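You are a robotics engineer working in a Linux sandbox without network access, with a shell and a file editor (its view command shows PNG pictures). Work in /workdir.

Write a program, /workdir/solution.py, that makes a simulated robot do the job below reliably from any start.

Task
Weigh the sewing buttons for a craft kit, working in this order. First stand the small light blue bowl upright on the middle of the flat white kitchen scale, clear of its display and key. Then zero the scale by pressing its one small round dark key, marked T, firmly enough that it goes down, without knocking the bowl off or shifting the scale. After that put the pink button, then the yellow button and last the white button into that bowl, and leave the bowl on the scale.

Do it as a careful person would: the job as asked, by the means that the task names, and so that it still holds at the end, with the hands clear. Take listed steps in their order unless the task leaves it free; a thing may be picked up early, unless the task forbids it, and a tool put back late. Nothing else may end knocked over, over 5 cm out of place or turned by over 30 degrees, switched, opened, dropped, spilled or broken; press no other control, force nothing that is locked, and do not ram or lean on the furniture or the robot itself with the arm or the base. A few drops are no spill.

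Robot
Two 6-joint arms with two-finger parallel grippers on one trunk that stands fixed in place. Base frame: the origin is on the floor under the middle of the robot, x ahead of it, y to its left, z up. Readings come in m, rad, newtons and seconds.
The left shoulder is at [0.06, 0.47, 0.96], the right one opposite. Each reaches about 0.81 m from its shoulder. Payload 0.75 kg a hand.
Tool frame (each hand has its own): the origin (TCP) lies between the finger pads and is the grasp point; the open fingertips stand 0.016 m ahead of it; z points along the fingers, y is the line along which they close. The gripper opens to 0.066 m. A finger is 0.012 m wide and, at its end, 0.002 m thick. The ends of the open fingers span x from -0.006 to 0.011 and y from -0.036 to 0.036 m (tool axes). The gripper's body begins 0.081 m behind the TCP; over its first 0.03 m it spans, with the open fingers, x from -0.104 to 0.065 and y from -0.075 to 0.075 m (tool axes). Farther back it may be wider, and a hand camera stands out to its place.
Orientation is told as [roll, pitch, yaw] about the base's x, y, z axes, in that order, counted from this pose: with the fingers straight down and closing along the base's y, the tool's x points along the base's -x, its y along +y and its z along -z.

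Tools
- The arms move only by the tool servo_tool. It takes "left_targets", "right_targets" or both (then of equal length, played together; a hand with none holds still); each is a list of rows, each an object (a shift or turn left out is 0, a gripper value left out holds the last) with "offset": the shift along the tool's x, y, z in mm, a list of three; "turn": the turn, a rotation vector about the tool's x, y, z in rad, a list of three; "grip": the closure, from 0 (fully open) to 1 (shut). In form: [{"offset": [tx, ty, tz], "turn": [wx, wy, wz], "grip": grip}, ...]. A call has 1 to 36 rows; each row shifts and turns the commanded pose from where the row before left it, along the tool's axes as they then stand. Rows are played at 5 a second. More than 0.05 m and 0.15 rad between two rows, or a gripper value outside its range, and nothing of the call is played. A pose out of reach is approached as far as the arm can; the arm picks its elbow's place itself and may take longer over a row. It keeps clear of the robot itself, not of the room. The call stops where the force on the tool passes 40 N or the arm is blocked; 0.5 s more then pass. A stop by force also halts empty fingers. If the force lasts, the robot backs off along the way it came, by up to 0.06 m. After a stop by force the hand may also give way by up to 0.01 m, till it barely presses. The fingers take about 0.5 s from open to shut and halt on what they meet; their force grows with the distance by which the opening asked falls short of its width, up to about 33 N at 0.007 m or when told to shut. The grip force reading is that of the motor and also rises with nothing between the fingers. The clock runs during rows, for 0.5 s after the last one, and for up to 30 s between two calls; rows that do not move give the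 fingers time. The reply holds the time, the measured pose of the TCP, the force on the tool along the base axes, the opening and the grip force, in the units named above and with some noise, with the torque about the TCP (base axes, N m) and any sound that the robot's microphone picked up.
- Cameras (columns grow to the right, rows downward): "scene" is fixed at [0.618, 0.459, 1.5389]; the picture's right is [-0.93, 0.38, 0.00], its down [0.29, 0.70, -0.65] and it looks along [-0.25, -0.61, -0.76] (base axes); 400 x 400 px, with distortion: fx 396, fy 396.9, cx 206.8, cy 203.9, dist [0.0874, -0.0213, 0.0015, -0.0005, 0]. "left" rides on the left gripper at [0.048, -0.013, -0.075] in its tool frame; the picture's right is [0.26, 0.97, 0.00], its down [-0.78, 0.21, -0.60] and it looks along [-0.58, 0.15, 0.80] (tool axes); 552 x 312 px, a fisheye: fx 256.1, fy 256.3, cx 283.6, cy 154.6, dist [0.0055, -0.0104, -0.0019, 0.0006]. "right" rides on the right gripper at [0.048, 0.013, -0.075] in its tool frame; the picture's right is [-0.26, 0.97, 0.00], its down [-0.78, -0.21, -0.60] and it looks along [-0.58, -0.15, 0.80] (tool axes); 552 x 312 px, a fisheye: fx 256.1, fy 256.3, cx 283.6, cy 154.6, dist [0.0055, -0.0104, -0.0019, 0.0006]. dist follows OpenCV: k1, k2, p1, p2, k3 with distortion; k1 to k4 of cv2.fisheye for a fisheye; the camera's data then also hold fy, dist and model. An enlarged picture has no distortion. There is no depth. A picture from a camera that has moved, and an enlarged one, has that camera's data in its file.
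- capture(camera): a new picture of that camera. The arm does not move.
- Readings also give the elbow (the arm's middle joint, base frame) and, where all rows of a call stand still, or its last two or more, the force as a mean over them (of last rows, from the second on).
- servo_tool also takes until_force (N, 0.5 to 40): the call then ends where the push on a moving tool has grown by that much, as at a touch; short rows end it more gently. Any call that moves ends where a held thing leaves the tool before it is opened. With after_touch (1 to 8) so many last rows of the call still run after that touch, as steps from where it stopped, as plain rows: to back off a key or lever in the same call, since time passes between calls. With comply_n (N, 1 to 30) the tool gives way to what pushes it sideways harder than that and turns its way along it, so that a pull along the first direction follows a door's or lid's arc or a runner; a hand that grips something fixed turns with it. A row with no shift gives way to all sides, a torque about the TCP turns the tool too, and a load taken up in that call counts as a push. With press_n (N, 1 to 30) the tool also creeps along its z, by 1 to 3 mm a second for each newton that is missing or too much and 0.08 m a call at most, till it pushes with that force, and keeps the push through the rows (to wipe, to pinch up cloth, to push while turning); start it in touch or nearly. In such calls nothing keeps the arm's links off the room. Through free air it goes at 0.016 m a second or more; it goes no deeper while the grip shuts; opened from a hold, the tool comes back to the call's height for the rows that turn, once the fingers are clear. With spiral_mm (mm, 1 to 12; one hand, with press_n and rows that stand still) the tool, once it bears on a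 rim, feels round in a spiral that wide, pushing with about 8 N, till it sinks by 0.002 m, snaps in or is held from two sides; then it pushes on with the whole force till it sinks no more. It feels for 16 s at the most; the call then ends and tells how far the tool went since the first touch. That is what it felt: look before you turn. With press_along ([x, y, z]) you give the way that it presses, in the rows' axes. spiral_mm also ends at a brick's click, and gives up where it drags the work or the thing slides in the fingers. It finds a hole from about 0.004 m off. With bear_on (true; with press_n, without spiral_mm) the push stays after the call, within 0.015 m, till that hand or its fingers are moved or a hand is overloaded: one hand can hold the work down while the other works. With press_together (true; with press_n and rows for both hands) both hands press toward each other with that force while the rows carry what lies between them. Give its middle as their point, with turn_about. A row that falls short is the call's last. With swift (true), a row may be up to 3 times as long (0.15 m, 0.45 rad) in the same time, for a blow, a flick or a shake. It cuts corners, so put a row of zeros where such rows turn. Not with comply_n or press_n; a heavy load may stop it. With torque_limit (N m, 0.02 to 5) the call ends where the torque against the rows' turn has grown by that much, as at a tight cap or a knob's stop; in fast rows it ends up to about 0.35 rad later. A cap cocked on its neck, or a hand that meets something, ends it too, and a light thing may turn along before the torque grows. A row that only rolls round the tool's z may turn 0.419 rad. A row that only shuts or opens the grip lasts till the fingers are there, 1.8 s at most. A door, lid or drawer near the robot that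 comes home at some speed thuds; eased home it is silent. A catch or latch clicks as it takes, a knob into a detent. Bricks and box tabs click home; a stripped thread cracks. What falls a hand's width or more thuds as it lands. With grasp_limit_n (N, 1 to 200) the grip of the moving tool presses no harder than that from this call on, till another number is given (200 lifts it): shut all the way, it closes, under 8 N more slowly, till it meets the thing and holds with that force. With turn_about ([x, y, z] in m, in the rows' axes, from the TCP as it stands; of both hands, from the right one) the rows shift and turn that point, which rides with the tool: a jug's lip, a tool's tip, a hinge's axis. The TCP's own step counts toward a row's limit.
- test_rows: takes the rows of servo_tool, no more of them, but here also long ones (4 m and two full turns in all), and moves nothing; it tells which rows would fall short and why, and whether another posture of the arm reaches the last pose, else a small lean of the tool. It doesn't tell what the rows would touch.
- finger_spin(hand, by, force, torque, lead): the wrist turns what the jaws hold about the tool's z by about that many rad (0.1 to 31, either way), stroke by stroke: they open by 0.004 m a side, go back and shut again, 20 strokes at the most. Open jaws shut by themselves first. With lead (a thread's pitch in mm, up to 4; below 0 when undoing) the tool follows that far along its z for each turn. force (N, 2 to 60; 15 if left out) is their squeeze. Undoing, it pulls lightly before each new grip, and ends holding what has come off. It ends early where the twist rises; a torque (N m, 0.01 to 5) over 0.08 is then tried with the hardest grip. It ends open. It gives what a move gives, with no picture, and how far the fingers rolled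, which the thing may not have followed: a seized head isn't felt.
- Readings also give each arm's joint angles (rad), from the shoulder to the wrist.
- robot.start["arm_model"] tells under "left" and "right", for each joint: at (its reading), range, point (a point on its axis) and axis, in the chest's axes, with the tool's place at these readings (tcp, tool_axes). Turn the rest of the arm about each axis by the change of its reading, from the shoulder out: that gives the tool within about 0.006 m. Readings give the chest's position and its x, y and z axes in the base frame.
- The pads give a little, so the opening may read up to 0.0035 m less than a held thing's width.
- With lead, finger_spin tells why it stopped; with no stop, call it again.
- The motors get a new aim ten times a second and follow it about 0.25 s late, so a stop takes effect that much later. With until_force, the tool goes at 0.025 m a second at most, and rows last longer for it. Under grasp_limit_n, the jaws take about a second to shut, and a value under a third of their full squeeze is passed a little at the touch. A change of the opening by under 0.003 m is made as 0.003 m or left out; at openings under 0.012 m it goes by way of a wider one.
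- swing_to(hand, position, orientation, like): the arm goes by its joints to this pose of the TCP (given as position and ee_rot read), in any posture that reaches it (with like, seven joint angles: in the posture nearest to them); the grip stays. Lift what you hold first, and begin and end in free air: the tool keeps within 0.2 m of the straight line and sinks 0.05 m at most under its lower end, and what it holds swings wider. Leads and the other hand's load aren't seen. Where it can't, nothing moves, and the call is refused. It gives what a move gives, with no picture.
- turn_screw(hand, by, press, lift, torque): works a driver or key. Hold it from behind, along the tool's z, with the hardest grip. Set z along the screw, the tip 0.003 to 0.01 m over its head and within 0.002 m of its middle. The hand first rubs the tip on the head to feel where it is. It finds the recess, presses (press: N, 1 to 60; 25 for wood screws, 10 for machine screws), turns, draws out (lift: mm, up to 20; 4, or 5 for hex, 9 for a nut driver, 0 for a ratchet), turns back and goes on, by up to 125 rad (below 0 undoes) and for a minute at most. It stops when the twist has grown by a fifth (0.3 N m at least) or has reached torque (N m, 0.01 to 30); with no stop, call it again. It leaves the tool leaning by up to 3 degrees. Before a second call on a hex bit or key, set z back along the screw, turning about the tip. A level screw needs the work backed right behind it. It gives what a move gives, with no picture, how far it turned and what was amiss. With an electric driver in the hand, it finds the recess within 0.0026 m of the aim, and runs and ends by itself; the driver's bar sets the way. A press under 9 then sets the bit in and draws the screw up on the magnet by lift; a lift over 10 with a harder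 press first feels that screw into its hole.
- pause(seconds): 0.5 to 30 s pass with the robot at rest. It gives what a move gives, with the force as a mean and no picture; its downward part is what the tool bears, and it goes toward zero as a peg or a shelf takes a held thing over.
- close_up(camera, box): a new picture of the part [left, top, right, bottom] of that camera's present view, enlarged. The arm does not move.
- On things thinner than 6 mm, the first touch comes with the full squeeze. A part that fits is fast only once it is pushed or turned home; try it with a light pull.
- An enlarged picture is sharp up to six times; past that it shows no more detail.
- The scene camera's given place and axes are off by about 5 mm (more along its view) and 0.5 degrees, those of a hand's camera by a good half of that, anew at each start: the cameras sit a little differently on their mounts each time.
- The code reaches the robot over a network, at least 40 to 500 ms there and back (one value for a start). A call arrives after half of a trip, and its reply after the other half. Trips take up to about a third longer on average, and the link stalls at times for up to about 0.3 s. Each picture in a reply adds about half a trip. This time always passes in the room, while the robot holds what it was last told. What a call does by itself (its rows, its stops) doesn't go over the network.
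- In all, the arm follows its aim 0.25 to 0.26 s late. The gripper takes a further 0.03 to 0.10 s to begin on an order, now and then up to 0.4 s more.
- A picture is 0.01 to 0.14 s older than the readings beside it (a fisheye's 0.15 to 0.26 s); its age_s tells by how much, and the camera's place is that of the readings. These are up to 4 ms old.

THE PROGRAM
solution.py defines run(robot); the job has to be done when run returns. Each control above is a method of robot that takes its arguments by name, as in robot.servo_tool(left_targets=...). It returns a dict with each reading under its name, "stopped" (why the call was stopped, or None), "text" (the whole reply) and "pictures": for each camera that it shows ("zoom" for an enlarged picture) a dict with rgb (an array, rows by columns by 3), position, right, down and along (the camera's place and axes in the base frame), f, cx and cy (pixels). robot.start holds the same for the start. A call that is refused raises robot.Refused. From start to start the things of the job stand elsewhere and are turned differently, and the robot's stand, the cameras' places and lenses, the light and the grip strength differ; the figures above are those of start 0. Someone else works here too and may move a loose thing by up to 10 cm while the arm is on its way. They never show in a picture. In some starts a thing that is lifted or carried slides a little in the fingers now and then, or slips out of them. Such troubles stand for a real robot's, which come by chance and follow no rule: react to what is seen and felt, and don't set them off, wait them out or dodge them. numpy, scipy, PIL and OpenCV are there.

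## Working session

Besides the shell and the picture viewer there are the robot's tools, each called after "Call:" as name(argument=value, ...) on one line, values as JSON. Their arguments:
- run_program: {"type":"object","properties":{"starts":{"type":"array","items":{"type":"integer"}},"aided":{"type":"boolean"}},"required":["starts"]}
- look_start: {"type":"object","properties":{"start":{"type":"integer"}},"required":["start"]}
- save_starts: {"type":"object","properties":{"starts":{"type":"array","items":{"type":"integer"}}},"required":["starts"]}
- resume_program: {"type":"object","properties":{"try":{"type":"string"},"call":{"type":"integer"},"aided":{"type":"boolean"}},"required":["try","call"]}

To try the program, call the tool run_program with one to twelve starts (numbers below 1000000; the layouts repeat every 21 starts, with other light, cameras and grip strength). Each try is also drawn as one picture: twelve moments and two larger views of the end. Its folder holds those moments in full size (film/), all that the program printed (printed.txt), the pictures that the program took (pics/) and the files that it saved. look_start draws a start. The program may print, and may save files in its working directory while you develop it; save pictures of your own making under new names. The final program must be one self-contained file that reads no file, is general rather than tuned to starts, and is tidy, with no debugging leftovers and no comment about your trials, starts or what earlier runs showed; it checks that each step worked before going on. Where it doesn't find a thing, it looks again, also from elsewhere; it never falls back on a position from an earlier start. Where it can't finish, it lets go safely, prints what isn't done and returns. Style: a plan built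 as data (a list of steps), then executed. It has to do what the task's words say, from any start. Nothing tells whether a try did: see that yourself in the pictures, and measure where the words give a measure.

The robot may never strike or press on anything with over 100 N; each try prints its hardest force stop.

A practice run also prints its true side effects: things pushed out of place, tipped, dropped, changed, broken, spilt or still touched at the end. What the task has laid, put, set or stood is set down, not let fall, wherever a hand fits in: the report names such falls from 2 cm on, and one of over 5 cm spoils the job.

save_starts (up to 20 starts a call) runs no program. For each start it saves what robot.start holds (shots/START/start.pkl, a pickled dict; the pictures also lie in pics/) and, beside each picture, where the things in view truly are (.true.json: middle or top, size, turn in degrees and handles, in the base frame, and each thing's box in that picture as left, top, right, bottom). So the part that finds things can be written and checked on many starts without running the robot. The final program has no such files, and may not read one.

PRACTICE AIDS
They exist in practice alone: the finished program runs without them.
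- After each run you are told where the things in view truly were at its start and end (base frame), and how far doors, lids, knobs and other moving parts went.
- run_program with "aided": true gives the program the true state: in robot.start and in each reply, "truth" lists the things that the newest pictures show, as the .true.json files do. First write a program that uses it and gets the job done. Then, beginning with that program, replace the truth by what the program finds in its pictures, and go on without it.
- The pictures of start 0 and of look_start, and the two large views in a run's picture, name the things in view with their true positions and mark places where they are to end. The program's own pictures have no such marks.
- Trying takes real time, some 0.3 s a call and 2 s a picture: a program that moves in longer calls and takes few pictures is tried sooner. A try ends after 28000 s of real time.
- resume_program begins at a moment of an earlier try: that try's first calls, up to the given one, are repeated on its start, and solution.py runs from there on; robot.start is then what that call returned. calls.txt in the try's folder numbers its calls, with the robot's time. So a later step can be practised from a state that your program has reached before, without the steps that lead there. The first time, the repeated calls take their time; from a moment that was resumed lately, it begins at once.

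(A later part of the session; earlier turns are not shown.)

```bash
cd /workdir; cat src/10_head.py src/20_vision.py
```

```text
"""Weigh sewing buttons: stand the bowl on the scale, zero it, put three buttons into the bowl.

The scene camera tells roughly where things are.  Each hand's camera is matched to the scale and
to its own fingertips, and then guides that hand from close by.  Heights are finished by touch.
All lengths are in metres, all places in the base frame.
"""
from collections import namedtuple
from contextlib import suppress
from copy import copy
from itertools import product

import cv2
import numpy as np
from scipy.ndimage import gaussian_filter1d
from scipy.optimize import least_squares
from scipy.spatial.transform import Rotation

# ---------------------------------------------------------------- the things

TABLE = 0.76
UP = np.array([0.0, 0.0, 1.0])
CORNERS = np.array([(1, 1, 0), (-1, 1, 0), (-1, -1, 0), (1, -1, 0)])

# On the scale, the first axis runs from its middle away from the display, the second to the left.
SCALE_HALF = np.array([0.110, 0.085])
SCALE_CORNER = 0.020
SCALE_TOP = TABLE + 0.018
PAN_AT = (0.018, 0.0)
KEY_AT = (-0.086, -0.055)
DISPLAY_AT = (-0.087, 0.0)
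DISPLAY_HALF = (0.012, 0.030)
BESIDE_PAN = [(0.018, 0.075), (0.018, -0.075), (-0.06, 0.0), (0.095, 0.0)]

# A round thing: radius and height of its visible outline, the share of that outline which has to fit a circle,
# its ranges of hue, saturation, value and blueness, and whether a button's four holes have to show.
Round = namedtuple("Round", "name radius height roundness hue saturation value blueness holes", defaults=[(-1, 1), False])
BOWL = Round("bowl", 0.0545, 0.045, 0.5, (160, 230), (0.05, 0.6), (0.35, 2))
KEY = Round("key", 0.009, 0.002, 0.7, (0, 360), (0, 1), (0, 0.55))
PINK = Round("pink button", 0.0123, 0.0025, 0.8, (310, 360), (0.13, 0.7), (0.25, 2))
YELLOW = Round("yellow button", 0.0123, 0.0025, 0.8, (35, 70), (0.25, 1), (0.25, 2))
WHITE = Round("white button", 0.0123, 0.0025, 0.8, (0, 360), (0, 0.16), (0.4, 2), (-1, 0.05))
WHITE_ON_PALE = WHITE._replace(roundness=0.4, saturation=(0, 0.25), value=(0.15, 2), holes=True)
HOLES_RADIUS = 0.0036
BOWL_PROFILE = [(BOWL.radius, BOWL.height), (0.049, 0.024), (0.033, 0.008)]      # outer radius, height
BOWL_FLOOR = 0.008
BOWL_WALL_LEAN = np.radians(15)

# ---------------------------------------------------------------- the robot

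WORK_MIDDLE = np.array([0.52, 0.0, TABLE])
WORK_RADIUS = 0.42
# Where to look again, from that middle: with the scene camera enlarged, and with the hands' cameras.
ENLARGEMENTS = [(x, y, 0) for x in (-0.12, 0.14) for y in (0.0, 0.24, -0.24)]
LOOKOUTS = [(x, y, 0) for y in (0.08, 0.26, -0.08, -0.26) for x in (-0.15, 0.0, 0.15)]
FULL_OPENING = 0.066
TIP = np.array([0.0035, 0.0, 0.016])          # middle of the fingertips, tool frame
TIP_HALF_WIDTH = 0.0055
FINGERS_DOWN = np.diag([-1.0, 1.0, -1.0])
# What a finger hides from the hand's camera, with a margin: tool frame, y from the finger's inner face.
FINGER_SHADOW = np.array([(0.011, -0.002, 0.018), (-0.005, -0.002, 0.018), (-0.026, 0.0, -0.04), (-0.04, 0.0, -0.085),
                          (-0.04, 0.06, -0.085), (0.02, 0.06, -0.06), (0.021, 0.045, -0.028)])


class Setback(Exception):
    """A step has not worked and may be tried again."""


def turn(vector):
    return Rotation.from_rotvec(vector).as_matrix()


def turn_vector(matrix):
    return Rotation.from_matrix(matrix).as_rotvec()


def level(angle):
    """The level unit vector with this heading."""
    return np.stack([np.cos(angle), np.sin(angle), np.zeros_like(angle, dtype=float)], axis=-1)


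def heading(vector):
    return np.arctan2(vector[1], vector[0])


def apart(a, b):
    """The level distance between places."""
    return np.linalg.norm((np.asarray(a) - b)[..., :2], axis=-1)


def at_height(place, z):
    return np.array([place[0], place[1], z])


def grid(first, second, step):
    """Coordinates of a centred grid with these half sizes, as rows by columns by 1."""
    spans = [np.arange(-round(half / step), round(half / step) + 1) * step for half in (first, second)]
    return [part[..., None] for part in np.meshgrid(*spans)]


# ---------------------------------------------------------------- seeing

class View:
    """A picture with its camera.  What it does not show reads as NaN."""

    def __init__(self, picture, gains=1.0):
        self.gains = gains
        self.rgb = (picture["rgb"] / 255 * gains).astype(np.float32)
        self.origin = np.array(picture["position"], float)
        self.axes = Rotation.from_matrix(
            np.column_stack([picture[axis] for axis in ("right", "down", "along")])).as_matrix()
        self.focal = np.array([picture["f"], picture.get("fy", picture["f"])])
        self.centre = np.array([picture["cx"], picture["cy"]])
        self.dist = picture.get("dist", np.zeros(5))
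        self.fisheye = picture.get("model") == "fisheye"
        if self.fisheye:
            rows, columns = np.indices(self.rgb.shape[:2])
            self.rgb[np.hypot(columns - self.centre[0], rows - self.centre[1]) > 1.03 * self.focal[0]] = np.nan

    def pixels(self, points):
        x, y, z = np.moveaxis((points - self.origin) @ self.axes, -1, 0)
        if self.fisheye:
            off = np.hypot(x, y) + 1e-9
            angle = np.arctan2(off, z)
            stretch = angle * np.polyval([*self.dist[::-1], 1], angle ** 2) / off
            return np.stack([x * stretch, y * stretch], -1) * self.focal + self.centre
        k1, k2, p1, p2, k3 = self.dist
        x, y = (np.clip(part / np.maximum(z, 1e-6), -2, 2) for part in (x, y))
        r2 = x * x + y * y
        stretch = np.polyval([k3, k2, k1, 1], np.minimum(r2, 1))
        return np.stack([x * stretch + 2 * p1 * x * y + p2 * (r2 + 2 * x * x),
                         y * stretch + 2 * p2 * x * y + p1 * (r2 + 2 * y * y)], -1) * self.focal + self.centre

    def colours(self, points):
        """The colours at an array (rows by columns by 3) of places."""
        return cv2.remap(self.rgb, self.pixels(points).astype(np.float32), None, cv2.INTER_LINEAR,
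                         borderMode=cv2.BORDER_CONSTANT, borderValue=(np.nan,) * 3)

    def from_above(self, middle, half, step):
        """The places of a level square around a middle, and their colours."""
        x, y = grid(half, half, step)
        places = middle + x * [1, 0, 0] + y * [0, 1, 0]
        return places, self.colours(places)

    def without(self, outline):
        """This view with what lies within a closed line of places marked as not shown."""
        line = np.concatenate(np.linspace(outline, np.roll(outline, -1, 0), 12, axis=1))
        mask = cv2.fillPoly(np.zeros(self.rgb.shape[:2], np.uint8), [self.pixels(line).astype(np.int32)], 1)
        view = copy(self)
        view.rgb = np.where(mask[..., None], np.float32(np.nan), self.rgb)
        return view

    def edges(self, points, normals, span):
        """The strongest edge within span of each point along its normal, where that stretch is shown."""
        steps = np.linspace(-span, span, 41)
        profiles = self.colours(points[:, None] + steps[:, None] * normals[:, None])
        shown = np.isfinite(profiles).all((1, 2))
        slope = np.linalg.norm(gaussian_filter1d(profiles[shown], 1.2, axis=1, order=1, mode="nearest"), axis=2)
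        near_peak = np.abs(steps - steps[slope.argmax(1)][:, None]) < 0.4 * span
        weight = np.maximum(slope - 0.6 * slope.max(1, keepdims=True), 1e-9) * near_peak
        return points[shown] + (weight @ steps / weight.sum(1))[:, None] * normals[shown]


def hsv(colours):
    return np.moveaxis(cv2.cvtColor(np.nan_to_num(colours), cv2.COLOR_RGB2HSV), -1, 0)


def tinted(colours, thing):
    """Which of the colours could be the thing's."""
    hue, saturation, value = hsv(colours)
    blueness = (colours[..., 2] - colours[..., 0]) / (value + 1e-6)
    tests = ((hue, thing.hue), (saturation, thing.saturation), (value, thing.value), (blueness, thing.blueness))
    return np.all([(part >= low) & (part <= high) for part, (low, high) in tests], axis=0)


def summed(image, kernel):
    return cv2.filter2D(image.astype(np.float32), -1, kernel / np.abs(kernel).sum(), borderType=cv2.BORDER_CONSTANT)


class Scale:
    """The place and heading of the scale's top."""

    def __init__(self, x, y, yaw):
        self.middle = np.array([x, y, SCALE_TOP])
        self.yaw = yaw
        self.axes = level(np.array([yaw, yaw + np.pi / 2]))

    def point(self, local):
        return self.middle + np.asarray(local) @ self.axes

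    def outside(self, points):
        """How far places lie outside the outline, seen from above."""
        beyond = np.abs((points - self.middle) @ self.axes.T) - (SCALE_HALF - SCALE_CORNER)
        return np.linalg.norm(np.maximum(beyond, 0), axis=-1) + np.minimum(beyond.max(-1), 0) - SCALE_CORNER

    def edges(self, view, span):
        """Where the view shows the outline, looking within span of where it should be."""
        points, normals = [], []
        for axis in (0, 1):
            along = np.linspace(-1, 1, 25)[:, None] * (SCALE_HALF[1 - axis] - SCALE_CORNER) * self.axes[1 - axis]
            for normal in (self.axes[axis], -self.axes[axis]):
                points.append(self.middle + SCALE_HALF[axis] * normal + along)
                normals.append(np.tile(normal, (len(along), 1)))
        return view.edges(np.vstack(points), np.vstack(normals), span)

    def print_width(self, view):
        """How wide the centred print on the display is, or None where part of it is hidden or lost in glare."""
        step = 0.0003
        along, across = grid(DISPLAY_HALF[0] - 0.004, DISPLAY_HALF[1] + 0.002, step)
        value = view.colours(self.point(DISPLAY_AT + np.concatenate([along, across], -1))).mean(2)
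        if np.isnan(value).any():
            return None
        ground = cv2.morphologyEx(value, cv2.MORPH_CLOSE, np.ones((round(0.008 / step), 1)))
        inked = across.ravel()[::value.shape[1]][(value < 0.75 * ground).sum(1) > 3]
        if not len(inked) or np.ptp(inked) < 0.02 or abs(inked[0] + inked[-1]) / 2 > 0.006:
            return None
        return np.ptp(inked)

    def white_gains(self, view):
        """The factors for red, green and blue that make the top come out white in this view."""
        colours = view.colours(self.point(np.concatenate(grid(*(SCALE_HALF - 0.01), 0.005), -1))).reshape(-1, 3)
        colours = colours[np.nan_to_num(colours).min(1) > 0.5]
        if len(colours) < 50:
            return np.ones(3)
        white = np.median(colours[colours.max(1) <= np.percentile(colours.max(1), 50)], 0)
        return white.mean() / white


def rough_scale(view):
    """The white oblong of the scale's size in this view, either way round, or None."""
    step = 0.005
    places, colours = view.from_above(at_height(WORK_MIDDLE, SCALE_TOP), WORK_RADIUS, step)
    _, saturation, value = hsv(colours)
    white = (saturation < 0.25) & (value > 0.65)
    x, y = grid(0.16, 0.16, step)
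    best, found = 0.4, None
    for yaw in np.radians(np.arange(0, 180, 4)):
        outside = Scale(0, 0, yaw).outside(x * [1, 0, 0] + y * [0, 1, 0])
        score = summed(white, (outside < 0) & (outside > -0.03)) - summed(white, (outside > 0) & (outside < 0.015))
        if score.max() > best:
            best, found = score.max(), Scale(*places.reshape(-1, 3)[score.argmax(), :2], yaw)
    return found


def find_scale(view):
    """The scale as this view shows it, with its key at the right corner, or None."""
    rough = rough_scale(view)
    if rough is None:
        return None
    pose = [*rough.middle[:2], rough.yaw]
    for span in (0.015, 0.006):
        edges = Scale(*pose).edges(view, span)
        if len(edges) < 60:
            return None
        fit = least_squares(lambda p: Scale(*p).outside(edges), pose, loss="cauchy", f_scale=span / 5)
        pose = fit.x
    if np.sum(np.abs(fit.fun) < 0.003) < 60:
        return None
    circles = np.array([0.6, 1.7])[:, None, None] * KEY.radius * level(np.linspace(0, 2 * np.pi, 16))
    for scale in (Scale(*pose), Scale(*pose + [0, 0, np.pi])):
        key, around = hsv(view.colours(scale.point(KEY_AT) + circles))[2]
        if 0 < key.mean() < 0.85 * np.percentile(around, 20):
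            return scale
    return None


def look_of(thing, ground, roundness=1.0):
    """What to look for where a thing lies on a ground of this height, with at most this much roundness."""
    if thing is WHITE and ground > TABLE:
        return WHITE_ON_PALE
    return thing._replace(roundness=min(roundness, thing.roundness))


def round_candidates(view, thing, near, reach):
    """Rough middles and radii of circles with the thing's size and colour, the best first."""
    step = min(thing.radius / 12, 0.002)
    places, colours = view.from_above(near, reach + 1.3 * thing.radius, step)
    colours = cv2.GaussianBlur(colours, (3, 3), 0)
    dx, dy = (cv2.Sobel(colours, -1, *order, scale=1 / 8) for order in ((1, 0), (0, 1)))
    shown = np.isfinite(dx + dy).all(2)
    dx, dy = np.nan_to_num(dx), np.nan_to_num(dy)
    power = (dx * dx + dy * dy).sum(2)
    weight = shown / np.maximum(power, 0.03 ** 2)
    cos2, sin2 = weight * (dx * dx - dy * dy).sum(2), weight * 2 * (dx * dy).sum(2)
    matching = shown & tinted(colours, thing)

    x, y = (part[..., 0] for part in grid(1.3 * thing.radius, 1.3 * thing.radius, step))
    radius, angle = np.hypot(x, y), np.arctan2(y, x)
    face = radius < 0.85 * thing.radius
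    share = summed(matching, face) / np.maximum(summed(shown, face), 0.15)
    sizes = thing.radius * np.linspace(0.9, 1.1, 5)
    scores = []
    for size in sizes:
        ring = np.exp(-((radius - size) / step) ** 2)
        aligned = summed(cos2, ring * np.cos(2 * angle)) + summed(sin2, ring * np.sin(2 * angle))
        scores.append(aligned * 2 / np.pi / np.maximum(summed(shown, ring), 0.5))
    score = np.max(scores, 0) * np.minimum(share / 0.7, 1) * (share > 0.4) * (apart(places, near) < reach)
    for _ in range(6):
        peak = np.unravel_index(score.argmax(), score.shape)
        if score[peak] < 0.35:
            return
        yield places[peak], sizes[np.argmax([each[peak] for each in scores])]
        score[apart(places, places[peak]) < thing.radius] = 0


def shows_holes(view, middle):
    """Whether the brightness dips four times on a small circle at about this place."""
    middles = view.from_above(middle, 0.002, 0.0005)[0].reshape(-1, 1, 3)
    value = view.colours(middles + HOLES_RADIUS * level(np.linspace(0, 2 * np.pi, 32, endpoint=False))).mean(2)
    waves = np.abs(np.fft.rfft(value))
    return np.any((waves[:, 4] > 0.75 * np.linalg.norm(waves[:, 1:8], axis=1)) & (waves[:, 4] > 0.01 * waves[:, 0]))


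def find_round(view, thing, near, reach, doubt=0.003):
    """The middle of a round thing's foot, within reach of a place, or None.

    The outline's apparent size corrects the height of that place, which is off by about doubt.
    """
    normals = level(np.linspace(0, 2 * np.pi, 72, endpoint=False))
    for middle, radius in round_candidates(view, thing, near + thing.height * UP, reach):
        grain = max(np.linalg.norm(middle - view.origin) / view.focal[0], 0.03 * thing.radius)
        for span in (3 * grain, 2 * grain):
            edges = view.edges(middle + radius * normals, normals, span)
            fit = least_squares(lambda p: np.append(apart(edges[:, :2], p[:2]) - p[2], 0), [*middle[:2], radius],
                                loss="cauchy", f_scale=grain / 2)
            middle, radius = np.array([*fit.x[:2], middle[2]]), fit.x[2]
        agreeing = np.sum(np.abs(fit.fun) < grain)
        face = view.colours(middle + radius * np.linspace(0.3, 0.8, 4)[:, None, None] * normals)
        if (agreeing < max(22, thing.roundness * len(edges)) or abs(radius / thing.radius - 1) > 0.16
                or tinted(face, thing).sum() < 0.55 * np.isfinite(face[..., 0]).sum()
                or thing.holes and not shows_holes(view, middle)):
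            continue
        size_doubt = (view.origin[2] - middle[2]) * 0.4 * grain / thing.radius * len(normals) / agreeing
        trust = doubt ** 2 / (doubt ** 2 + size_doubt ** 2)
        return middle + trust * (thing.radius / radius - 1) * (middle - view.origin) - thing.height * UP
    return None
```

```bash
cd /workdir; cat src/30_hand.py src/40_match.py
```

```text
# ---------------------------------------------------------------- moving

def attitude(yaw, lean=0.0, toward=None):
    """Tool axes with the camera facing yaw and the fingers leaning out of the vertical toward a heading."""
    toward = yaw if toward is None else toward
    return turn(lean * level(toward - np.pi / 2)) @ turn(yaw * UP) @ FINGERS_DOWN


def finger_edges(pose, opening):
    """Places along the outer faces of both fingers."""
    back = np.linspace(0, 0.07, 15)
    x, y = TIP_HALF_WIDTH + 0.32 * back, opening / 2 + np.minimum(0.002 + 0.45 * back, 0.028)
    edges = [np.column_stack([i * x, j * y, -back]) for i in (-1, 0, 1) for j in (-1, 1)]
    return pose[0] + np.vstack(edges) @ pose[1].T


def difference(goal, pose):
    """The shift and the turn that take a pose to a goal."""
    return np.append(goal[0] - pose[0], turn_vector(goal[1] @ pose[1].T))


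def between(start, end, stride, swing):
    """Even poses from after start up to end, at most stride and swing apart."""
    rotation = turn_vector(start[1].T @ end[1])
    count = int(max(np.linalg.norm(end[0] - start[0]) / stride, np.linalg.norm(rotation) / swing)) + 1
    return [(start[0] + part * (end[0] - start[0]), start[1] @ turn(part * rotation))
            for part in np.arange(1, count + 1) / count]


class Chain:
    """An arm's kinematics, from the robot's own model of it."""

    def __init__(self, start, side):
        model = start["arm_model"][side]
        chest, chest_axes = np.array(start["chest position"]), np.array(start["chest axes"])
        self.moving = np.linalg.norm(model["axis"], axis=1) > 0.5
        self.angles = np.array(model["at"])[self.moving]
        self.points = chest + np.array(model["point"])[self.moving] @ chest_axes
        self.axes = np.array(model["axis"])[self.moving] @ chest_axes
        self.tcp = chest + np.array(model["tcp"]) @ chest_axes
        self.tool = Rotation.from_matrix((np.array(model["tool_axes"]) @ chest_axes).T).as_matrix()
        self.shoulder, elbow, _, wrist, _ = self.points[1:]
        self.stretch = np.linalg.norm(elbow - self.shoulder) + np.linalg.norm(wrist - elbow)
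        self.wrist = self.tool.T @ (wrist - self.tcp)

    def forward(self, angles):
        """The tool's pose at these joint angles, and the Jacobian."""
        rotation, offset, points, axes = np.eye(3), np.zeros(3), [], []
        for point, axis, change in zip(self.points, self.axes, angles - self.angles):
            points.append(rotation @ point + offset)
            axes.append(rotation @ axis)
            rotation = rotation @ turn(axis * change)
            offset = points[-1] - rotation @ point
        place = rotation @ self.tcp + offset
        return (place, rotation @ self.tool), np.hstack([np.cross(axes, place - points), axes]).T

    def inverse(self, pose, angles):
        """The joint angles for a pose, near the given ones."""
        for _ in range(20):
            reached, jacobian = self.forward(angles)
            error = difference(pose, reached)
            if np.abs(error).max() < 2e-5:
                break
            change = jacobian.T @ np.linalg.solve(jacobian @ jacobian.T + 1e-4 * np.eye(6), error)
            angles = angles + np.clip(change, -0.2, 0.2)
        return angles


class Hand:
    """One arm.  Its poses are (fingertip place, tool axes), corrected by what its camera has shown."""

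    FRICTION = np.array([0.0025, 0.021, 0.006, 0.003, 0.005, 0.003])      # how far each joint trails its command
    SAG = 0.03                                                            # of the tool, for each metre of reach
    TRAVEL_HEIGHT = SCALE_TOP + 0.09

    def __init__(self, robot, side):
        self.robot, self.side = robot, side
        self.sign = 1 if side == "left" else -1
        self.chain = Chain(robot.start, side)
        self.reading = robot.start
        self.command = self.read_pose()
        self.lag = np.zeros(6)          # of each joint, by the way it has last turned
        self.trim = np.zeros(6)         # shift and turn that make up for what else keeps the tool off its command
        self.sight = np.array([-0.38, 0.12 * self.sign, 0.92])      # from the camera past the fingertips
        self.reach = 0.955              # the share of the straight arm's length that is used
        self.taken_at = None            # the pose at which the fingers were shut on something, while they are
        self.parked = self.clicked = False
        self.forget_match()

    def forget_match(self):
        self.twist = np.eye(3)          # true tool axes within the read ones
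        self.shift = np.zeros(3)        # true TCP less the read one
        self.mount = np.zeros(3)        # true camera place less the told one, tool frame
        self.gains = np.ones(3)         # white balance

    def read(self, name):
        return np.array(self.reading[f"{self.side}_{name}"])

    def read_pose(self):
        return self.read("position"), Rotation.from_euler("xyz", self.read("ee_rot")).as_matrix() @ FINGERS_DOWN

    def pose(self):
        place, axes = self.read_pose()
        return place + self.shift + axes @ self.twist @ TIP, axes @ self.twist

    def as_read(self, pose):
        return pose[0] - pose[1] @ TIP - self.shift, pose[1] @ self.twist.T

    def outward(self, place):
        """The heading from the shoulder to a place."""
        return heading(place - self.chain.shoulder)

    def reaches(self, pose):
        """Whether the elbow stays bent at a pose.

        In a nearly straight arm friction reads as a great force, so that posture is kept for far places.
        """
        place, axes = self.as_read(pose)
        share = self.reach + np.interp(np.arccos(min(-axes[2, 2], 1)), np.radians([30, 55]), [0, 0.025])
        return np.linalg.norm(place + axes @ self.chain.wrist - self.chain.shoulder) < share * self.chain.stretch

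    def least_lean(self, poses_at, start=0.0):
        """The least lean of the fingers, from start on, at which all of poses_at(lean) are in reach."""
        for lean in np.arange(start, np.radians(60), np.radians(1)):
            if all(self.reaches(pose) for pose in poses_at(lean)):
                return lean
        raise Setback(f"out of the {self.side} hand's reach")

    def send(self, commands, opening=None, **options):
        """Play commanded TCP poses, then rest so that readings and pictures are steady."""
        grip = {} if opening is None else {"grip": float(np.clip(1 - opening / FULL_OPENING, 0, 1))}
        rows = []
        for command in commands:
            for place, axes in between(self.command, command, 0.045, 0.14):
                rows.append({"offset": (1000 * self.command[1].T @ (place - self.command[0])).tolist(),
                             "turn": turn_vector(self.command[1].T @ axes).tolist(), **grip})
                self.command = place, axes
        rows += [{"offset": [0, 0, 0], **grip}] * 2
        self.parked = False
        for part in np.array_split(rows, len(rows) // 36 + 1):
            try:
                self.reading = self.robot.servo_tool(**{f"{self.side}_targets": list(part)}, **options)
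                self.clicked |= "click" in str(self.reading.get("heard"))
                trouble = self.reading["stopped"]
            except self.robot.Refused as refusal:
                trouble = str(refusal)
            if trouble:
                self.command = self.read_pose()
                if "force" in trouble:
                    self.reach = max(self.reach - 0.015, 0.91)
                raise Setback(f"the {self.side} arm was stopped: {trouble}")

    def move(self, *poses, opening=None):
        """Go straight through the poses, allowing for friction and sag, and trim by what is missed."""
        last, commands = self.read_pose(), []
        angles = self.chain.inverse(last, self.read("joint angles")[self.chain.moving])
        for pose in map(self.as_read, poses):
            for part in between(last, pose, 0.025, 0.11):
                angles, before = self.chain.inverse(part, angles), angles
                self.lag = np.clip(self.lag + 8 * (angles - before), -self.FRICTION, self.FRICTION)
                place, axes = self.chain.forward(angles + self.lag)[0]
                sag = self.SAG * apart(place, self.chain.shoulder) * UP
                commands.append((place + sag + self.trim[:3], turn(self.trim[3:]) @ axes))
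            last = pose
        self.send(commands, opening)
        self.trim = np.clip(self.trim + 0.7 * difference(last, self.read_pose()), -0.05, 0.05)

    def settle(self, pose, level_error=0.0015, height_error=0.008):
        """Go to a pose, and correct until the tips are that close to its place."""
        for _ in range(4):
            tip = self.pose()[0]
            if apart(tip, pose[0]) < level_error and abs(tip[2] - pose[0][2]) < height_error:
                break
            self.move(pose)

    def drawn_back(self, pose):
        """The pose drawn back along the fingers to a height at which they clear everything."""
        tip, axes = pose
        return tip + axes[:, 2] * max(self.TRAVEL_HEIGHT - tip[2], 0) / axes[2, 2], axes

    def travel(self, pose, opening=None):
        """Go to a pose, over the top of everything unless it is close by."""
        here = self.pose()
        if apart(here[0], pose[0]) < 0.02 and np.linalg.norm(turn_vector(here[1].T @ pose[1])) < 0.3:
            self.move(pose, opening=opening)
            return
        if here[0][2] < self.TRAVEL_HEIGHT - 0.01:
            self.move(self.drawn_back(here))
        self.move(self.drawn_back(pose), pose, opening=opening)

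    def park(self):
        if not self.parked:
            self.travel((self.chain.shoulder + [0.3, 0.05 * self.sign, 0.02], attitude(0.17 * self.sign)))
            self.parked = True

    def grip(self, opening, **options):
        self.send([self.command], opening, **options)

    def clasp(self, force):
        self.grip(0.0, grasp_limit_n=force)
        self.taken_at = self.pose()

    def holds(self):
        return self.taken_at is not None and self.read("width") > 0.0015

    def carry(self, *poses):
        if self.holds():
            self.move(*poses)
        if not self.holds():
            raise Setback(f"the {self.side} hand is empty")

    def release(self, clearance):
        """Open each finger by so much."""
        self.taken_at = None
        self.grip(self.read("width") + 2 * clearance)

    def push(self):
        """How hard the hand is pushed upward, friction included."""
        return float(self.read("mean force")[2])

    def lower(self, floor, force, step=0.002):
        """Go on down in short steps until the push has grown by force (True) or the tips are at floor (False).

        Friction takes up the first steps and shows in the push, so that counts from the last step that moved.
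        """
        height, sliding = self.pose()[0][2], max(self.push() + 1, 6)
        for _ in range(int((height - floor + 0.04) / step)):
            if height < floor + step / 2:
                break
            self.send([(self.command[0] - step * UP, self.command[1])])
            before, height = height, self.pose()[0][2]
            if before - height > 0.75 * step:
                sliding = self.push()
            elif self.push() > sliding + force:
                return True
        return False

    def rise(self, height):
        """Go straight up until the tips are at this height."""
        tip, axes = self.pose()
        self.move((at_height(tip, max(height, tip[2])), axes))

    def let_go(self):
        """Set what is held down again, if possible where it was taken, and go up."""
        if self.holds():
            tip, axes = self.taken_at
            with suppress(Setback):
                self.travel((tip + 0.015 * UP, axes))
        if self.holds():
            self.lower(TABLE - 0.01, 2.0)
        if self.taken_at is not None:
            self.release(0.005)
        if not self.parked:
            self.rise(self.TRAVEL_HEIGHT)

    def sighting(self, place, beyond):
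        """A pose that has a place in sight between the fingers, this far beyond their tips."""
        def poses_at(lean):
            axes = attitude(self.outward(place), lean)
            return [(place - beyond * axes @ self.sight, axes)]
        return poses_at(self.least_lean(poses_at))[0]

    def overlook(self, place):
        return self.drawn_back(self.sighting(place, 0.1))

    def shoot(self):
        return self.robot.capture(camera=self.side)["pictures"][self.side], self.read_pose(), float(self.read("width"))

    def view(self, shot, with_fingers=False):
        """A shot of this hand's camera as a view from where that camera truly was."""
        picture, (place, axes), opening = shot
        view = View(picture, self.gains)
        view.origin, view.axes = self.camera(view.origin, view.axes, place, axes)
        for side in () if with_fingers else (1, -1):
            outline = (FINGER_SHADOW + [0, opening / 2, 0]) * [1, side, 1]
            view = view.without(place + self.shift + outline @ (axes @ self.twist).T)
        return view

    def camera(self, told_origin, told_axes, place, axes):
        """The camera's true place and axes, from the told ones and the tool's read pose."""
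        true_axes = axes @ self.twist
        return (place + self.shift + true_axes @ (axes.T @ (told_origin - place) + self.mount),
                true_axes @ axes.T @ told_axes)

    def look(self):
        return self.view(self.shoot())


# ---------------------------------------------------------------- matching a hand's camera

def fit_to_scale(hand, shots, scale, first_guess=None):
    """Set the hand's twist and shift so that its shots show the scale's outline where the scale is."""
    told = [View(shot[0]) for shot in shots]

    def misfit(values):
        hand.twist, hand.shift = turn(values[:3]), values[3:]
        parts = [values[:3] / 0.07, values[3:] / 0.02]
        for shot, view, rays in zip(shots, told, edge_rays):
            origin, axes = hand.camera(view.origin, view.axes, *shot[1])
            rays = rays @ axes.T
            parts.append(scale.outside(origin + rays * (SCALE_TOP - origin[2]) / rays[:, 2:]) / 0.001)
        return np.concatenate(parts)

    guess = first_guess or scale
    for span in (0.025, 0.012, 0.005, 0.004):
        edge_rays = [(guess.edges(view, span) - view.origin) @ view.axes for view in map(hand.view, shots)]
        start = np.append(turn_vector(hand.twist), hand.shift)
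        fit = least_squares(misfit, start, loss="cauchy", f_scale=span / 0.005, x_scale=[0.05] * 3 + [0.01] * 3)
        agreeing = np.sum(np.abs(misfit(fit.x)[6:]) < 2)
        guess = scale
    if agreeing < 40 * len(shots) or np.linalg.norm(hand.shift) > 0.06 or np.linalg.norm(fit.x[:3]) > 0.25:
        hand.forget_match()
        raise Setback(f"the {hand.side} camera does not show the scale as expected")


def fit_to_fingertips(hand, shot):
    """Set where the camera sits on the hand, from a shot of the dark fingertips before the white scale."""
    _, (place, axes), opening = shot
    view = hand.view(shot, with_fingers=True)
    tcp, axes = place + hand.shift, axes @ hand.twist
    camera = axes.T @ (view.origin - tcp)
    x, y = grid(0.014, 0.014, 0.0002)
    rays = []
    for side in (1, -1):
        window = TIP + [TIP_HALF_WIDTH, side * opening / 2, 0] + x * [1, 0, 0] + y * [0, 1, 0]
        value = hsv(view.colours(tcp + window @ axes.T))[2]
        count, labels, stats, _ = cv2.connectedComponentsWithStats((value < 0.6 * value.max()).astype(np.uint8))
        if count < 2 or not 0.08 < stats[1:, cv2.CC_STAT_AREA].max() / value.size < 0.7:
            raise Setback(f"the {hand.side} fingertips do not show against the scale")
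        finger = window[labels == 1 + stats[1:, cv2.CC_STAT_AREA].argmax()]
        rays.append(finger[np.argmax(finger @ [1, -0.6 * side, 0])] - camera)
    corners = np.array(rays) * opening / (rays[0][1] - rays[1][1])
    change = TIP + [TIP_HALF_WIDTH, 0, 0] - corners.mean(0) - camera
    if np.linalg.norm(hand.mount + change) > 0.015:
        raise Setback(f"the {hand.side} fingertips are not where they should show")
    hand.mount = hand.mount + change
```

```bash
cd /workdir; cat src/50_job.py
```

```text
# ---------------------------------------------------------------- the job

class Job:
    """What is known of the table, and the steps of the plan."""

    PINCH_OPENING = 0.038

    def __init__(self, robot):
        self.robot = robot
        self.hands = {side: Hand(robot, side) for side in ("left", "right")}
        self.scene = None       # the scene camera's newest view
        self.gains = np.ones(3)     # its white balance
        self.scale = None
        self.bowl = None        # the middle of its foot, once it stands on the scale
        self.taken = set()      # the buttons that a hand has picked up
        self.laid = set()       # those that it has let go inside the bowl

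    # ------------------------------------------------------------ finding

    def park(self, but=None):
        for hand in self.hands.values():
            if hand is not but:
                hand.park()

    def hand_for(self, place):
        """The hand nearer to a place, with the other one out of its way."""
        hand = min(self.hands.values(), key=lambda each: apart(each.chain.shoulder, place))
        self.park(but=hand)
        return hand

    def survey(self):
        """With the arms out of the way, look through the scene camera, and follow the scale if it has moved."""
        self.park()
        picture = self.robot.capture(camera="scene")["pictures"]["scene"]
        scale = find_scale(View(picture))
        if scale and (self.scale is None or apart(scale.point(KEY_AT), self.scale.point(KEY_AT)) > 0.015):
            self.scale = scale
        self.scene = View(picture, self.gains)

    def enlarged(self, middle, half):
        """The scene camera's view of a level square, enlarged."""
        corners = self.scene.pixels(middle + half * CORNERS)
        box = np.clip([corners.min(0), corners.max(0)], 0, self.scene.rgb.shape[1::-1]).astype(int)
        if np.ptp(box, axis=0).min() < 40:
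            return self.scene
        return View(self.robot.close_up(camera="scene", box=box.ravel().tolist())["pictures"]["zoom"], self.scene.gains)

    def views(self):
        """One view of the table after another, first the scene camera's, then the hands' from above."""
        yield self.scene
        for offset in ENLARGEMENTS:
            self.park()
            yield self.enlarged(WORK_MIDDLE + offset, 0.17)
        close = [] if self.bowl is None else self.scale.point(BESIDE_PAN)
        for place, beyond in [*product(close, [0.1]), *product(WORK_MIDDLE + LOOKOUTS, [0.22])]:
            hand = self.hand_for(place)
            hand.travel(hand.drawn_back(hand.sighting(place, beyond)), opening=FULL_OPENING)
            yield hand.look()

    def ground(self, place):
        return at_height(place, SCALE_TOP if self.scale.outside(place) < 0 else TABLE)

    def spot(self, view, thing, near, reach):
        """Where a view shows a thing on the table or on the scale, within reach of a place, or None."""
        if thing is not BOWL and self.bowl is not None:
            for radius, height in BOWL_PROFILE:
                view = view.without(self.bowl + height * UP + radius * level(np.linspace(0, 2 * np.pi, 24)))
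        for height in sorted((TABLE, SCALE_TOP), key=lambda z: abs(z - near[2])):
            found = find_round(view, look_of(thing, height), at_height(near, height), reach)
            if found is not None and self.ground(found)[2] == height:
                return found
        return None

    def home_in(self, hand, thing, place, pose_for, opening=FULL_OPENING):
        """Look at a thing from pose_for(its place) until it shows where it was expected.  Gives place and view."""
        for _ in range(4):
            hand.travel(pose_for(place), opening)
            view = hand.look()
            seen = self.spot(view, thing, place, 0.13)
            if seen is None:
                raise Setback(f"the {thing.name} is not where it was")
            if apart(seen, place) < 0.015:
                return seen, view
            place = seen
        raise Setback(f"the {thing.name} does not stay in place")

    def search(self, thing):
        """Bring the nearer hand over a thing.  Gives that hand, the thing's place and the hand's view of it."""
        for view in self.views():
            place = self.spot(view, thing, WORK_MIDDLE, WORK_RADIUS)
            if place is not None:
                hand = self.hand_for(place)
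                with suppress(Setback):
                    return hand, *self.home_in(hand, thing, place, lambda each: hand.overlook(each + thing.height * UP))
        raise Setback(f"the {thing.name} is not to be seen")

    def look_into_bowl(self, hand, near):
        """Find the bowl's place anew, and return the view of it."""
        self.bowl = None
        place, view = self.home_in(hand, BOWL, near, lambda foot: hand.overlook(foot + BOWL.height / 2 * UP))
        self.bowl = self.ground(place)
        return view

    def off_pan(self, place):
        return np.inf if place is None else apart(place, self.scale.point(PAN_AT))

    # ------------------------------------------------------------ getting ready

    def find_the_scale(self):
        self.scale = self.scale or next(filter(None, map(find_scale, self.views())), None)
        if self.scale is None:
            raise Setback("the scale is not to be seen")
        self.gains = self.scale.white_gains(self.scene)

    def match_camera(self, side):
        hand, scale = self.hands[side], self.scale
        hand.forget_match()
        hand.travel(hand.sighting(scale.middle, 0.28), opening=FULL_OPENING)
        shots = [hand.shoot()]
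        view = hand.view(shots[0])
        hand.gains = scale.white_gains(view)
        fit_to_scale(hand, shots, scale, rough_scale(view))
        hand.travel(hand.sighting(scale.point(PAN_AT), 0.1), opening=0.034)
        shots.append(hand.shoot())
        fit_to_fingertips(hand, shots[1])
        fit_to_scale(hand, shots, scale)
        self.survey()
        if self.scale is not scale:
            raise Setback("the scale has been moved")

    # ------------------------------------------------------------ the bowl

    def stand_bowl(self):
        pan = self.scale.point(PAN_AT)
        hand, place, _ = self.search(BOWL)
        if self.off_pan(place) > 0.015:
            self.carry_bowl(hand, place, pan)
        self.look_into_bowl(hand, pan)
        if self.off_pan(self.bowl) > 0.015:
            raise Setback("the bowl does not stand on the middle of the scale")

    def carry_bowl(self, hand, place, goal):
        """Take the bowl by the near part of its wall, and set it down by touch."""
        def astride(foot, above=0.0):
            """The fingers on either side of the wall of a bowl that stands at foot, or higher by so much."""
            toward = hand.outward(foot)
            rim = foot + BOWL.height * UP - (BOWL.radius - 0.002) * level(toward)

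            def poses_at(lean):
                axes = attitude(toward - hand.sign * np.pi / 2, lean, toward)
                return [(rim + 0.018 * axes[:, 2] + above * UP, axes)]
            return poses_at(hand.least_lean(poses_at, BOWL_WALL_LEAN))[0]

        def before(foot):
            tip, axes = astride(foot)
            return tip - 0.05 * axes[:, 2], axes

        place, _ = self.home_in(hand, BOWL, place, before)
        hand.grip(0.04)
        hand.settle(astride(place), 0.003, 0.004)
        hand.clasp(40)
        hand.carry(astride(at_height(place, goal[2]), 0.028), astride(goal, 0.028))
        hand.carry(astride(goal, 0.014))
        hand.lower(astride(goal, -0.012)[0][2], 2.0)
        hand.release(0.012)
        hand.move(hand.drawn_back(hand.pose()))

    def keep_bowl_on_scale(self):
        """Stand the bowl on the scale again if it has left its place."""
        pan = self.scale.point(PAN_AT)
        if self.off_pan(self.spot(self.enlarged(pan, 0.15), BOWL, pan, 0.05)) > 0.025 or self.off_pan(self.bowl) > 0.025:
            self.stand_bowl()
            self.survey()

    def check_bowl(self, view, may_be_hidden=False):
        """Give up the bowl's place if a view shows the bowl elsewhere, or too little of its colour there."""
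        place = self.spot(view, BOWL, self.bowl, 0.11)
        if place is not None:
            stands = apart(place, self.bowl) < 0.025
        else:
            colours = view.from_above(self.bowl + BOWL.height * UP, 0.032, 0.002)[1]
            stands = may_be_hidden or tinted(colours, BOWL).mean() > 0.35
        if not stands:
            self.bowl = None
            raise Setback("the bowl has been moved")

    # ------------------------------------------------------------ the key

    def look_at_display(self, hand):
        """The hand's view of the display, with the bowl still in its place behind it."""
        hand.travel(hand.sighting(self.scale.point(DISPLAY_AT), 0.08), opening=FULL_OPENING)
        view = hand.look()
        self.check_bowl(view)
        return view

    def shows_zero(self, hand):
        """Whether the display has a single figure, where the bowl's weight has more.  None if it cannot be read."""
        width = self.scale.print_width(self.look_at_display(hand))
        if width is None:
            hand.park()
            width = self.scale.print_width(self.enlarged(self.scale.point(DISPLAY_AT), 0.08))
        return None if width is None else width < 0.036

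    def zero_scale(self):
        self.keep_bowl_on_scale()
        key = self.scale.point(KEY_AT)
        hand = self.hand_for(key)
        self.look_at_display(hand)
        for force in (7, 12):
            key, _ = self.home_in(hand, KEY, key, lambda place: hand.sighting(place, 0.035))
            axes = hand.sighting(key, 0.0)[1]
            hand.grip(0.0, grasp_limit_n=10)
            hand.settle((key + 0.018 * UP, axes))
            hand.move((key + 0.011 * UP, axes))
            hand.clicked = False
            hand.lower(key[2] - 0.015, force)
            hand.rise(key[2] + 0.05)
            zero = self.shows_zero(hand)
            if hand.clicked if zero is None else zero:
                return
        raise Setback("the display does not show zero")

    # ------------------------------------------------------------ the buttons

    def pinch_axes(self, hand, view, place):
        """The tool axes at which the fingers find the most bare ground and room around a button."""
        places, colours = view.from_above(place, 0.035, 0.001)
        around = (apart(places, place) > 0.016) & np.isfinite(colours).all(2)
        taken = around & (np.linalg.norm(colours - np.median(colours[around], 0), axis=2) > 0.25)
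        options = []
        for swing, lean in product(np.radians(np.arange(-90, 91, 10)), np.radians(np.arange(0, 33, 4))):
            yaw = hand.outward(place) + swing
            axes = attitude(yaw, lean)
            if not hand.reaches((place, axes)):
                continue
            along, across = (np.abs((places - place) @ level(yaw + part)) for part in (0, np.pi / 2))
            covered = taken[(along < TIP_HALF_WIDTH + 0.004) & (across < self.PINCH_OPENING / 2 + 0.007)].mean()
            edges = np.vstack([finger_edges((tip, axes), self.PINCH_OPENING)
                               for tip in (place + 0.005 * UP, place - 0.035 * axes @ hand.sight)])
            room = min(np.min(self.scale.outside(edges[edges[:, 2] < SCALE_TOP]), initial=0.01),
                       np.min(apart(edges[edges[:, 2] < SCALE_TOP + BOWL.height + 0.005], self.bowl)) - BOWL.radius)
            options.append((10 * covered - 200 * room + 2 * lean + 0.2 * abs(swing), axes))
        if not options:
            raise Setback(f"out of the {hand.side} hand's reach")
        return min(options, key=lambda option: option[0])[1]

    def pick_up(self, hand, button, place, view):
        """Set the open fingertips down on either side of a button, and take it by its edge."""
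        axes = self.pinch_axes(hand, view, place)
        aim, _ = self.home_in(hand, button, place, lambda each: (each - 0.035 * axes @ hand.sight, axes), self.PINCH_OPENING)
        if apart(aim, place) > 0.02:
            raise Setback(f"the {button.name} has been moved")
        self.check_bowl(self.enlarged(self.bowl, 0.16), may_be_hidden=True)
        for _ in range(4):
            hand.settle((aim + 0.014 * UP, axes))
            hand.move((aim + 0.008 * UP, axes))
            hand.lower(aim[2] - 0.015, 2.5)
            tip = hand.pose()[0]
            seen = find_round(hand.look(), look_of(button, self.ground(aim)[2], 0.6), tip, 0.02)
            if seen is None:
                raise Setback(f"the {button.name} is not between the fingers")
            if np.all(np.abs(axes.T @ (seen - tip)) < [0.0035, 0.005, 0.004]):
                hand.clasp(15)
                return
            aim = at_height(aim + 0.8 * (seen - tip), seen[2])
            hand.rise(aim[2] + 0.022)
        raise Setback(f"the fingers do not come down on either side of the {button.name}")

    def lay_in_bowl(self, hand):
        """Carry what the hand holds low to the bowl and over its rim, and let go just above what lies in it."""
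        toward = hand.outward(self.bowl)
        high, low = BOWL.height + 0.022, BOWL_FLOOR + 0.014 + 0.003 * len(self.laid)

        def way_in(lean):
            beyond = 0.002 + 0.013 * np.tan(lean)       # so that the leaning fingers clear the near rim
            stations = ((-0.085, high), (-0.033, high), (beyond, BOWL.height + 0.007), (beyond, low + 0.007))
            return [(self.bowl + along * level(toward) + up * UP, attitude(toward, lean)) for along, up in stations]

        outside, past_rim, over, inside = way_in(hand.least_lean(way_in))
        heights = self.bowl[2] + np.array([high, 0.025])
        hand.carry(*[(at_height(tip, np.interp(apart(tip, self.bowl), (0.1, 0.15), heights)), axes)
                     for tip, axes in [hand.pose(), *between(hand.pose(), outside, 0.024, 0.1)]])
        hand.settle(outside, 0.006, 0.004)
        hand.carry(past_rim, over)
        self.check_bowl(hand.look())
        hand.carry(inside)
        hand.lower(self.bowl[2] + low, 2.5)
        hand.release(0.0025)
        hand.rise(outside[0][2])

    def shows_in_bowl(self, hand, button):
        view = self.look_into_bowl(hand, self.bowl)
        floor = self.bowl + (BOWL_FLOOR + 0.004) * UP
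        return find_round(view, look_of(button, floor[2], 0.45), floor, 0.035) is not None

    def put_in_bowl(self, button):
        self.keep_bowl_on_scale()
        if button in self.taken and self.shows_in_bowl(self.hand_for(self.bowl), button):
            return
        try:
            hand, place, view = self.search(button)
        except Setback:
            if button not in self.laid:
                raise
            print(f"the {button.name} is hidden in the bowl: it was let go there, and it lies nowhere else")
            return
        self.laid.discard(button)
        self.pick_up(hand, button, place, view)
        self.taken.add(button)
        self.lay_in_bowl(hand)
        self.laid.add(button)
        if not self.shows_in_bowl(hand, button):
            raise Setback(f"the {button.name} does not show in the bowl")

    def check_result(self):
        self.keep_bowl_on_scale()


# Each step: what it is for, its action and that action's arguments.
PLAN = [
    ("find the scale", Job.find_the_scale),
    ("match the left hand's camera", Job.match_camera, "left"),
    ("match the right hand's camera", Job.match_camera, "right"),
    ("stand the bowl on the scale", Job.stand_bowl),
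    ("zero the scale", Job.zero_scale),
    ("put the pink button into the bowl", Job.put_in_bowl, PINK),
    ("put the yellow button into the bowl", Job.put_in_bowl, YELLOW),
    ("put the white button into the bowl", Job.put_in_bowl, WHITE),
    ("leave the bowl on the scale", Job.check_result),
]
ATTEMPTS = 8


def carry_out(job, title, action, *arguments):
    """Try a step until it has worked (True) or the attempts are used up (False)."""
    for _ in range(ATTEMPTS):
        try:
            job.survey()
            action(job, *arguments)
            return True
        except Setback as setback:
            print(f"{title}: {setback}")
            for hand in job.hands.values():
                with suppress(Setback):
                    hand.let_go()
    return False


def run(robot):
    job = Job(robot)
    remaining = list(PLAN)
    while remaining and carry_out(job, *remaining[0]):
        del remaining[0]
    with suppress(Setback):
        job.park()
    print("not done: " + "; ".join(step[0] for step in remaining) if remaining else "done")
```

```bash
cd /workdir; ls runs/018_start30 runs/018_start30/pics | head -150; cat runs/018_start30/printed.txt; cat dev/devwrap.py; cat dev/faults.py
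```

```text
runs/018_start30:
calls.txt
film
film.png
log.pkl
notes.txt
pics
printed.txt
solution.py

runs/018_start30/pics:
000_left.json
000_left.png
000_right.json
000_right.png
000_scene.json
000_scene.png
004_scene.json
004_scene.png
005_scene.json
005_scene.png
008_left.json
008_left.png
010_left.json
010_left.png
013_scene.json
013_scene.png
014_scene.json
014_scene.png
017_right.json
017_right.png
019_right.json
019_right.png
023_scene.json
023_scene.png
024_scene.json
024_scene.png
027_right.json
027_right.png
029_right.json
029_right.png
043_scene.json
043_scene.png
046_right.json
046_right.png
048_right.json
048_right.png
077_right.json
077_right.png
080_scene.json
080_scene.png
081_zoom.json
081_zoom.png
083_right.json
083_right.png
087_right.json
087_right.png
108_right.json
108_right.png
112_scene.json
112_scene.png
113_zoom.json
113_zoom.png
114_zoom.json
114_zoom.png
116_left.json
116_left.png
119_left.json
119_left.png
120_zoom.json
120_zoom.png
131_left.json
131_left.png
140_scene.json
140_scene.png
141_zoom.json
141_zoom.png
143_left.json
143_left.png
146_zoom.json
146_zoom.png
147_zoom.json
147_zoom.png
148_zoom.json
148_zoom.png
149_zoom.json
149_zoom.png
150_zoom.json
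150_zoom.png
151_zoom.json
151_zoom.png
154_left.json
154_left.png
156_left.json
156_left.png
158_left.json
158_left.png
162_scene.json
162_scene.png
163_zoom.json
163_zoom.png
165_left.json
165_left.png
167_zoom.json
167_zoom.png
169_zoom.json
169_zoom.png
170_zoom.json
170_zoom.png
171_zoom.json
171_zoom.png
172_zoom.json
172_zoom.png
173_zoom.json
173_zoom.png
176_left.json
176_left.png
178_left.json
178_left.png
180_left.json
180_left.png
183_scene.json
183_scene.png
184_zoom.json
184_zoom.png
186_left.json
186_left.png
188_zoom.json
188_zoom.png
189_zoom.json
189_zoom.png
190_zoom.json
190_zoom.png
192_zoom.json
192_zoom.png
193_zoom.json
193_zoom.png
194_zoom.json
194_zoom.png
196_left.json
196_left.png
198_left.json
198_left.png
201_left.json
201_left.png
204_scene.json
204_scene.png
205_zoom.json
205_zoom.png
207_left.json
stand the bowl on the scale: the right hand is empty
put the pink button into the bowl: the left hand is empty
put the pink button into the bowl: the pink button is not where it was
put the pink button into the bowl: the pink button is not where it was
put the pink button into the bowl: the pink button is not where it was
put the pink button into the bowl: the pink button is not where it was
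put the pink button into the bowl: the pink button is not where it was
put the pink button into the bowl: the pink button is not where it was
put the pink button into the bowl: the pink button is not between the fingers
not done: put the pink button into the bowl; put the yellow button into the bowl; put the white button into the bowl; leave the bowl on the scale


import pickle, traceback
LOG=[]; KEEP=[]; NOTES=[]
def note(*a):
    NOTES.append(' '.join(str(np.round(x,1)) if isinstance(x,(np.ndarray,float)) else str(x) for x in a))
def keep(*a): KEEP.append(a)
class Proxy:
    def __init__(s,robot): s.r=robot; s.start=robot.start; s.Refused=robot.Refused; LOG.append(('start',{},robot.start))
    def __getattr__(s,n):
        f=getattr(s.r,n)
        def g(**k):
            r=f(**k); LOG.append((n,k,r)); return r
        return g
_move=Hand.move
def _logged_move(self,*poses,**k):
    _move(self,*poses,**k); p,R=self.pose(); g=poses[-1]
    note(f'  [{len(LOG)-1}] mv',self.side[0],g[0]*1000,'err',(p-g[0])*1000,np.degrees(turn_vector(R@g[1].T)),'F',self.push(),'w',float(self.read('width'))*1000)
Hand.move=_logged_move
_lower=Hand.lower
def _logged_lower(self,*a,**k):
    n=len(LOG); f=self.push(); r=_lower(self,*a,**k)
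    note(f'  [{len(LOG)-1}] lower',r,'tip',self.pose()[0]*1000,'F',f,' '.join(f"{x[2][self.side+'_mean force'][2]:.1f}@{x[2][self.side+'_position'][2]*1000:.1f}" for x in LOG[n:])); return r
Hand.lower=_logged_lower
_grip=Hand.grip
def _logged_grip(self,*a,**k):
    r=_grip(self,*a,**k); note(f'  [{len(LOG)-1}] grip',float(a[0])*1000.,'->',float(self.read('width'))*1000,'gf',float(self.read('gripper_force')),'F',self.push()); return r
Hand.grip=_logged_grip
_find=find_round
def find_round(view,thing,near,reach,*a,**k):
    r=_find(view,thing,near,reach,*a,**k); note(f'  [{len(LOG)-1}] find',thing.name,'near',near*1000,reach*1000,'->',None if r is None else (r-near)*1000)
    keep('find',len(LOG)-1,view.origin,view.axes,thing.name,near,reach,r); return r
_pw=Scale.print_width
def _logged_pw(self,view):
    r=_pw(self,view); note(f'  [{len(LOG)-1}] print_width',None if r is None else r*1000); keep('display',len(LOG)-1,view.origin,view.axes,self.middle,self.yaw); return r
Scale.print_width=_logged_pw
_lib=Job.look_into_bowl
def _logged_lib(self,*a):
    view=_lib(self,*a); keep('inbowl', len(LOG)-1, view.origin, view.axes, view.gains, self.bowl, ''); return view
Job.look_into_bowl=_logged_lib
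_cb=Job.check_bowl
def _logged_cb(self,view,**k):
    keep('check', len(LOG)-1, view.origin, view.axes, view.gains, self.bowl)
    note(f'  [{len(LOG)-1}] blue',float(100*tinted(view.from_above(self.bowl + BOWL.height * UP, 0.032, 0.002)[1],BOWL).mean())); _cb(self,view,**k)
Job.check_bowl=_logged_cb
_mc=Job.match_camera
def _logged_mc(self,side):
    _mc(self,side); h=self.hands[side]; note('calib',side,np.degrees(turn_vector(h.twist)),h.shift*1000,h.mount*1000); keep('scale',self.scale.middle,self.scale.yaw)
def _titled(title,f):
    def g(*a):
        note(f'== [{len(LOG)-1}]',title); return (_logged_mc if f is _mc else f)(*a)
    return g
PLAN=[(t,_titled(t,f),*a) for t,f,*a in PLAN]
_print=print
def print(*a): _print(*a); note('!!',f'[{len(LOG)-1}]',*a)
np.set_printoptions(suppress=True)
_run=run
def run(robot):
    try: _run(Proxy(robot))
    except Exception: traceback.print_exc(); NOTES.append(traceback.format_exc())
    pickle.dump((LOG,KEEP),open('log.pkl','wb')); open('notes.txt','w').write('\n'.join(NOTES)+'\n')

# ---- practice only: let go on purpose, to try the recovery
import os
_carry=Hand.carry; _count={'n':0}
def _faulty(self,*poses):
    w=float(self.read('width')); kind='button' if w>0.015 else 'bowl'
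    _count[kind]=_count.get(kind,0)+1
    part=FAULTS.get((kind,_count[kind]))
    if part is None: return _carry(self,*poses)
    path=[q for a,b in zip([self.pose(),*poses],poses) for q in between(a,b,0.01,0.1)]
    _carry(self,*path[:max(1,int(part*len(path)))])
    note('!! FAULT: letting go of the',kind,'at',self.pose()[0]*1000); self.grip(w+0.012); self.grip(0.0)
    _carry(self,*poses)
Hand.carry=_faulty
```

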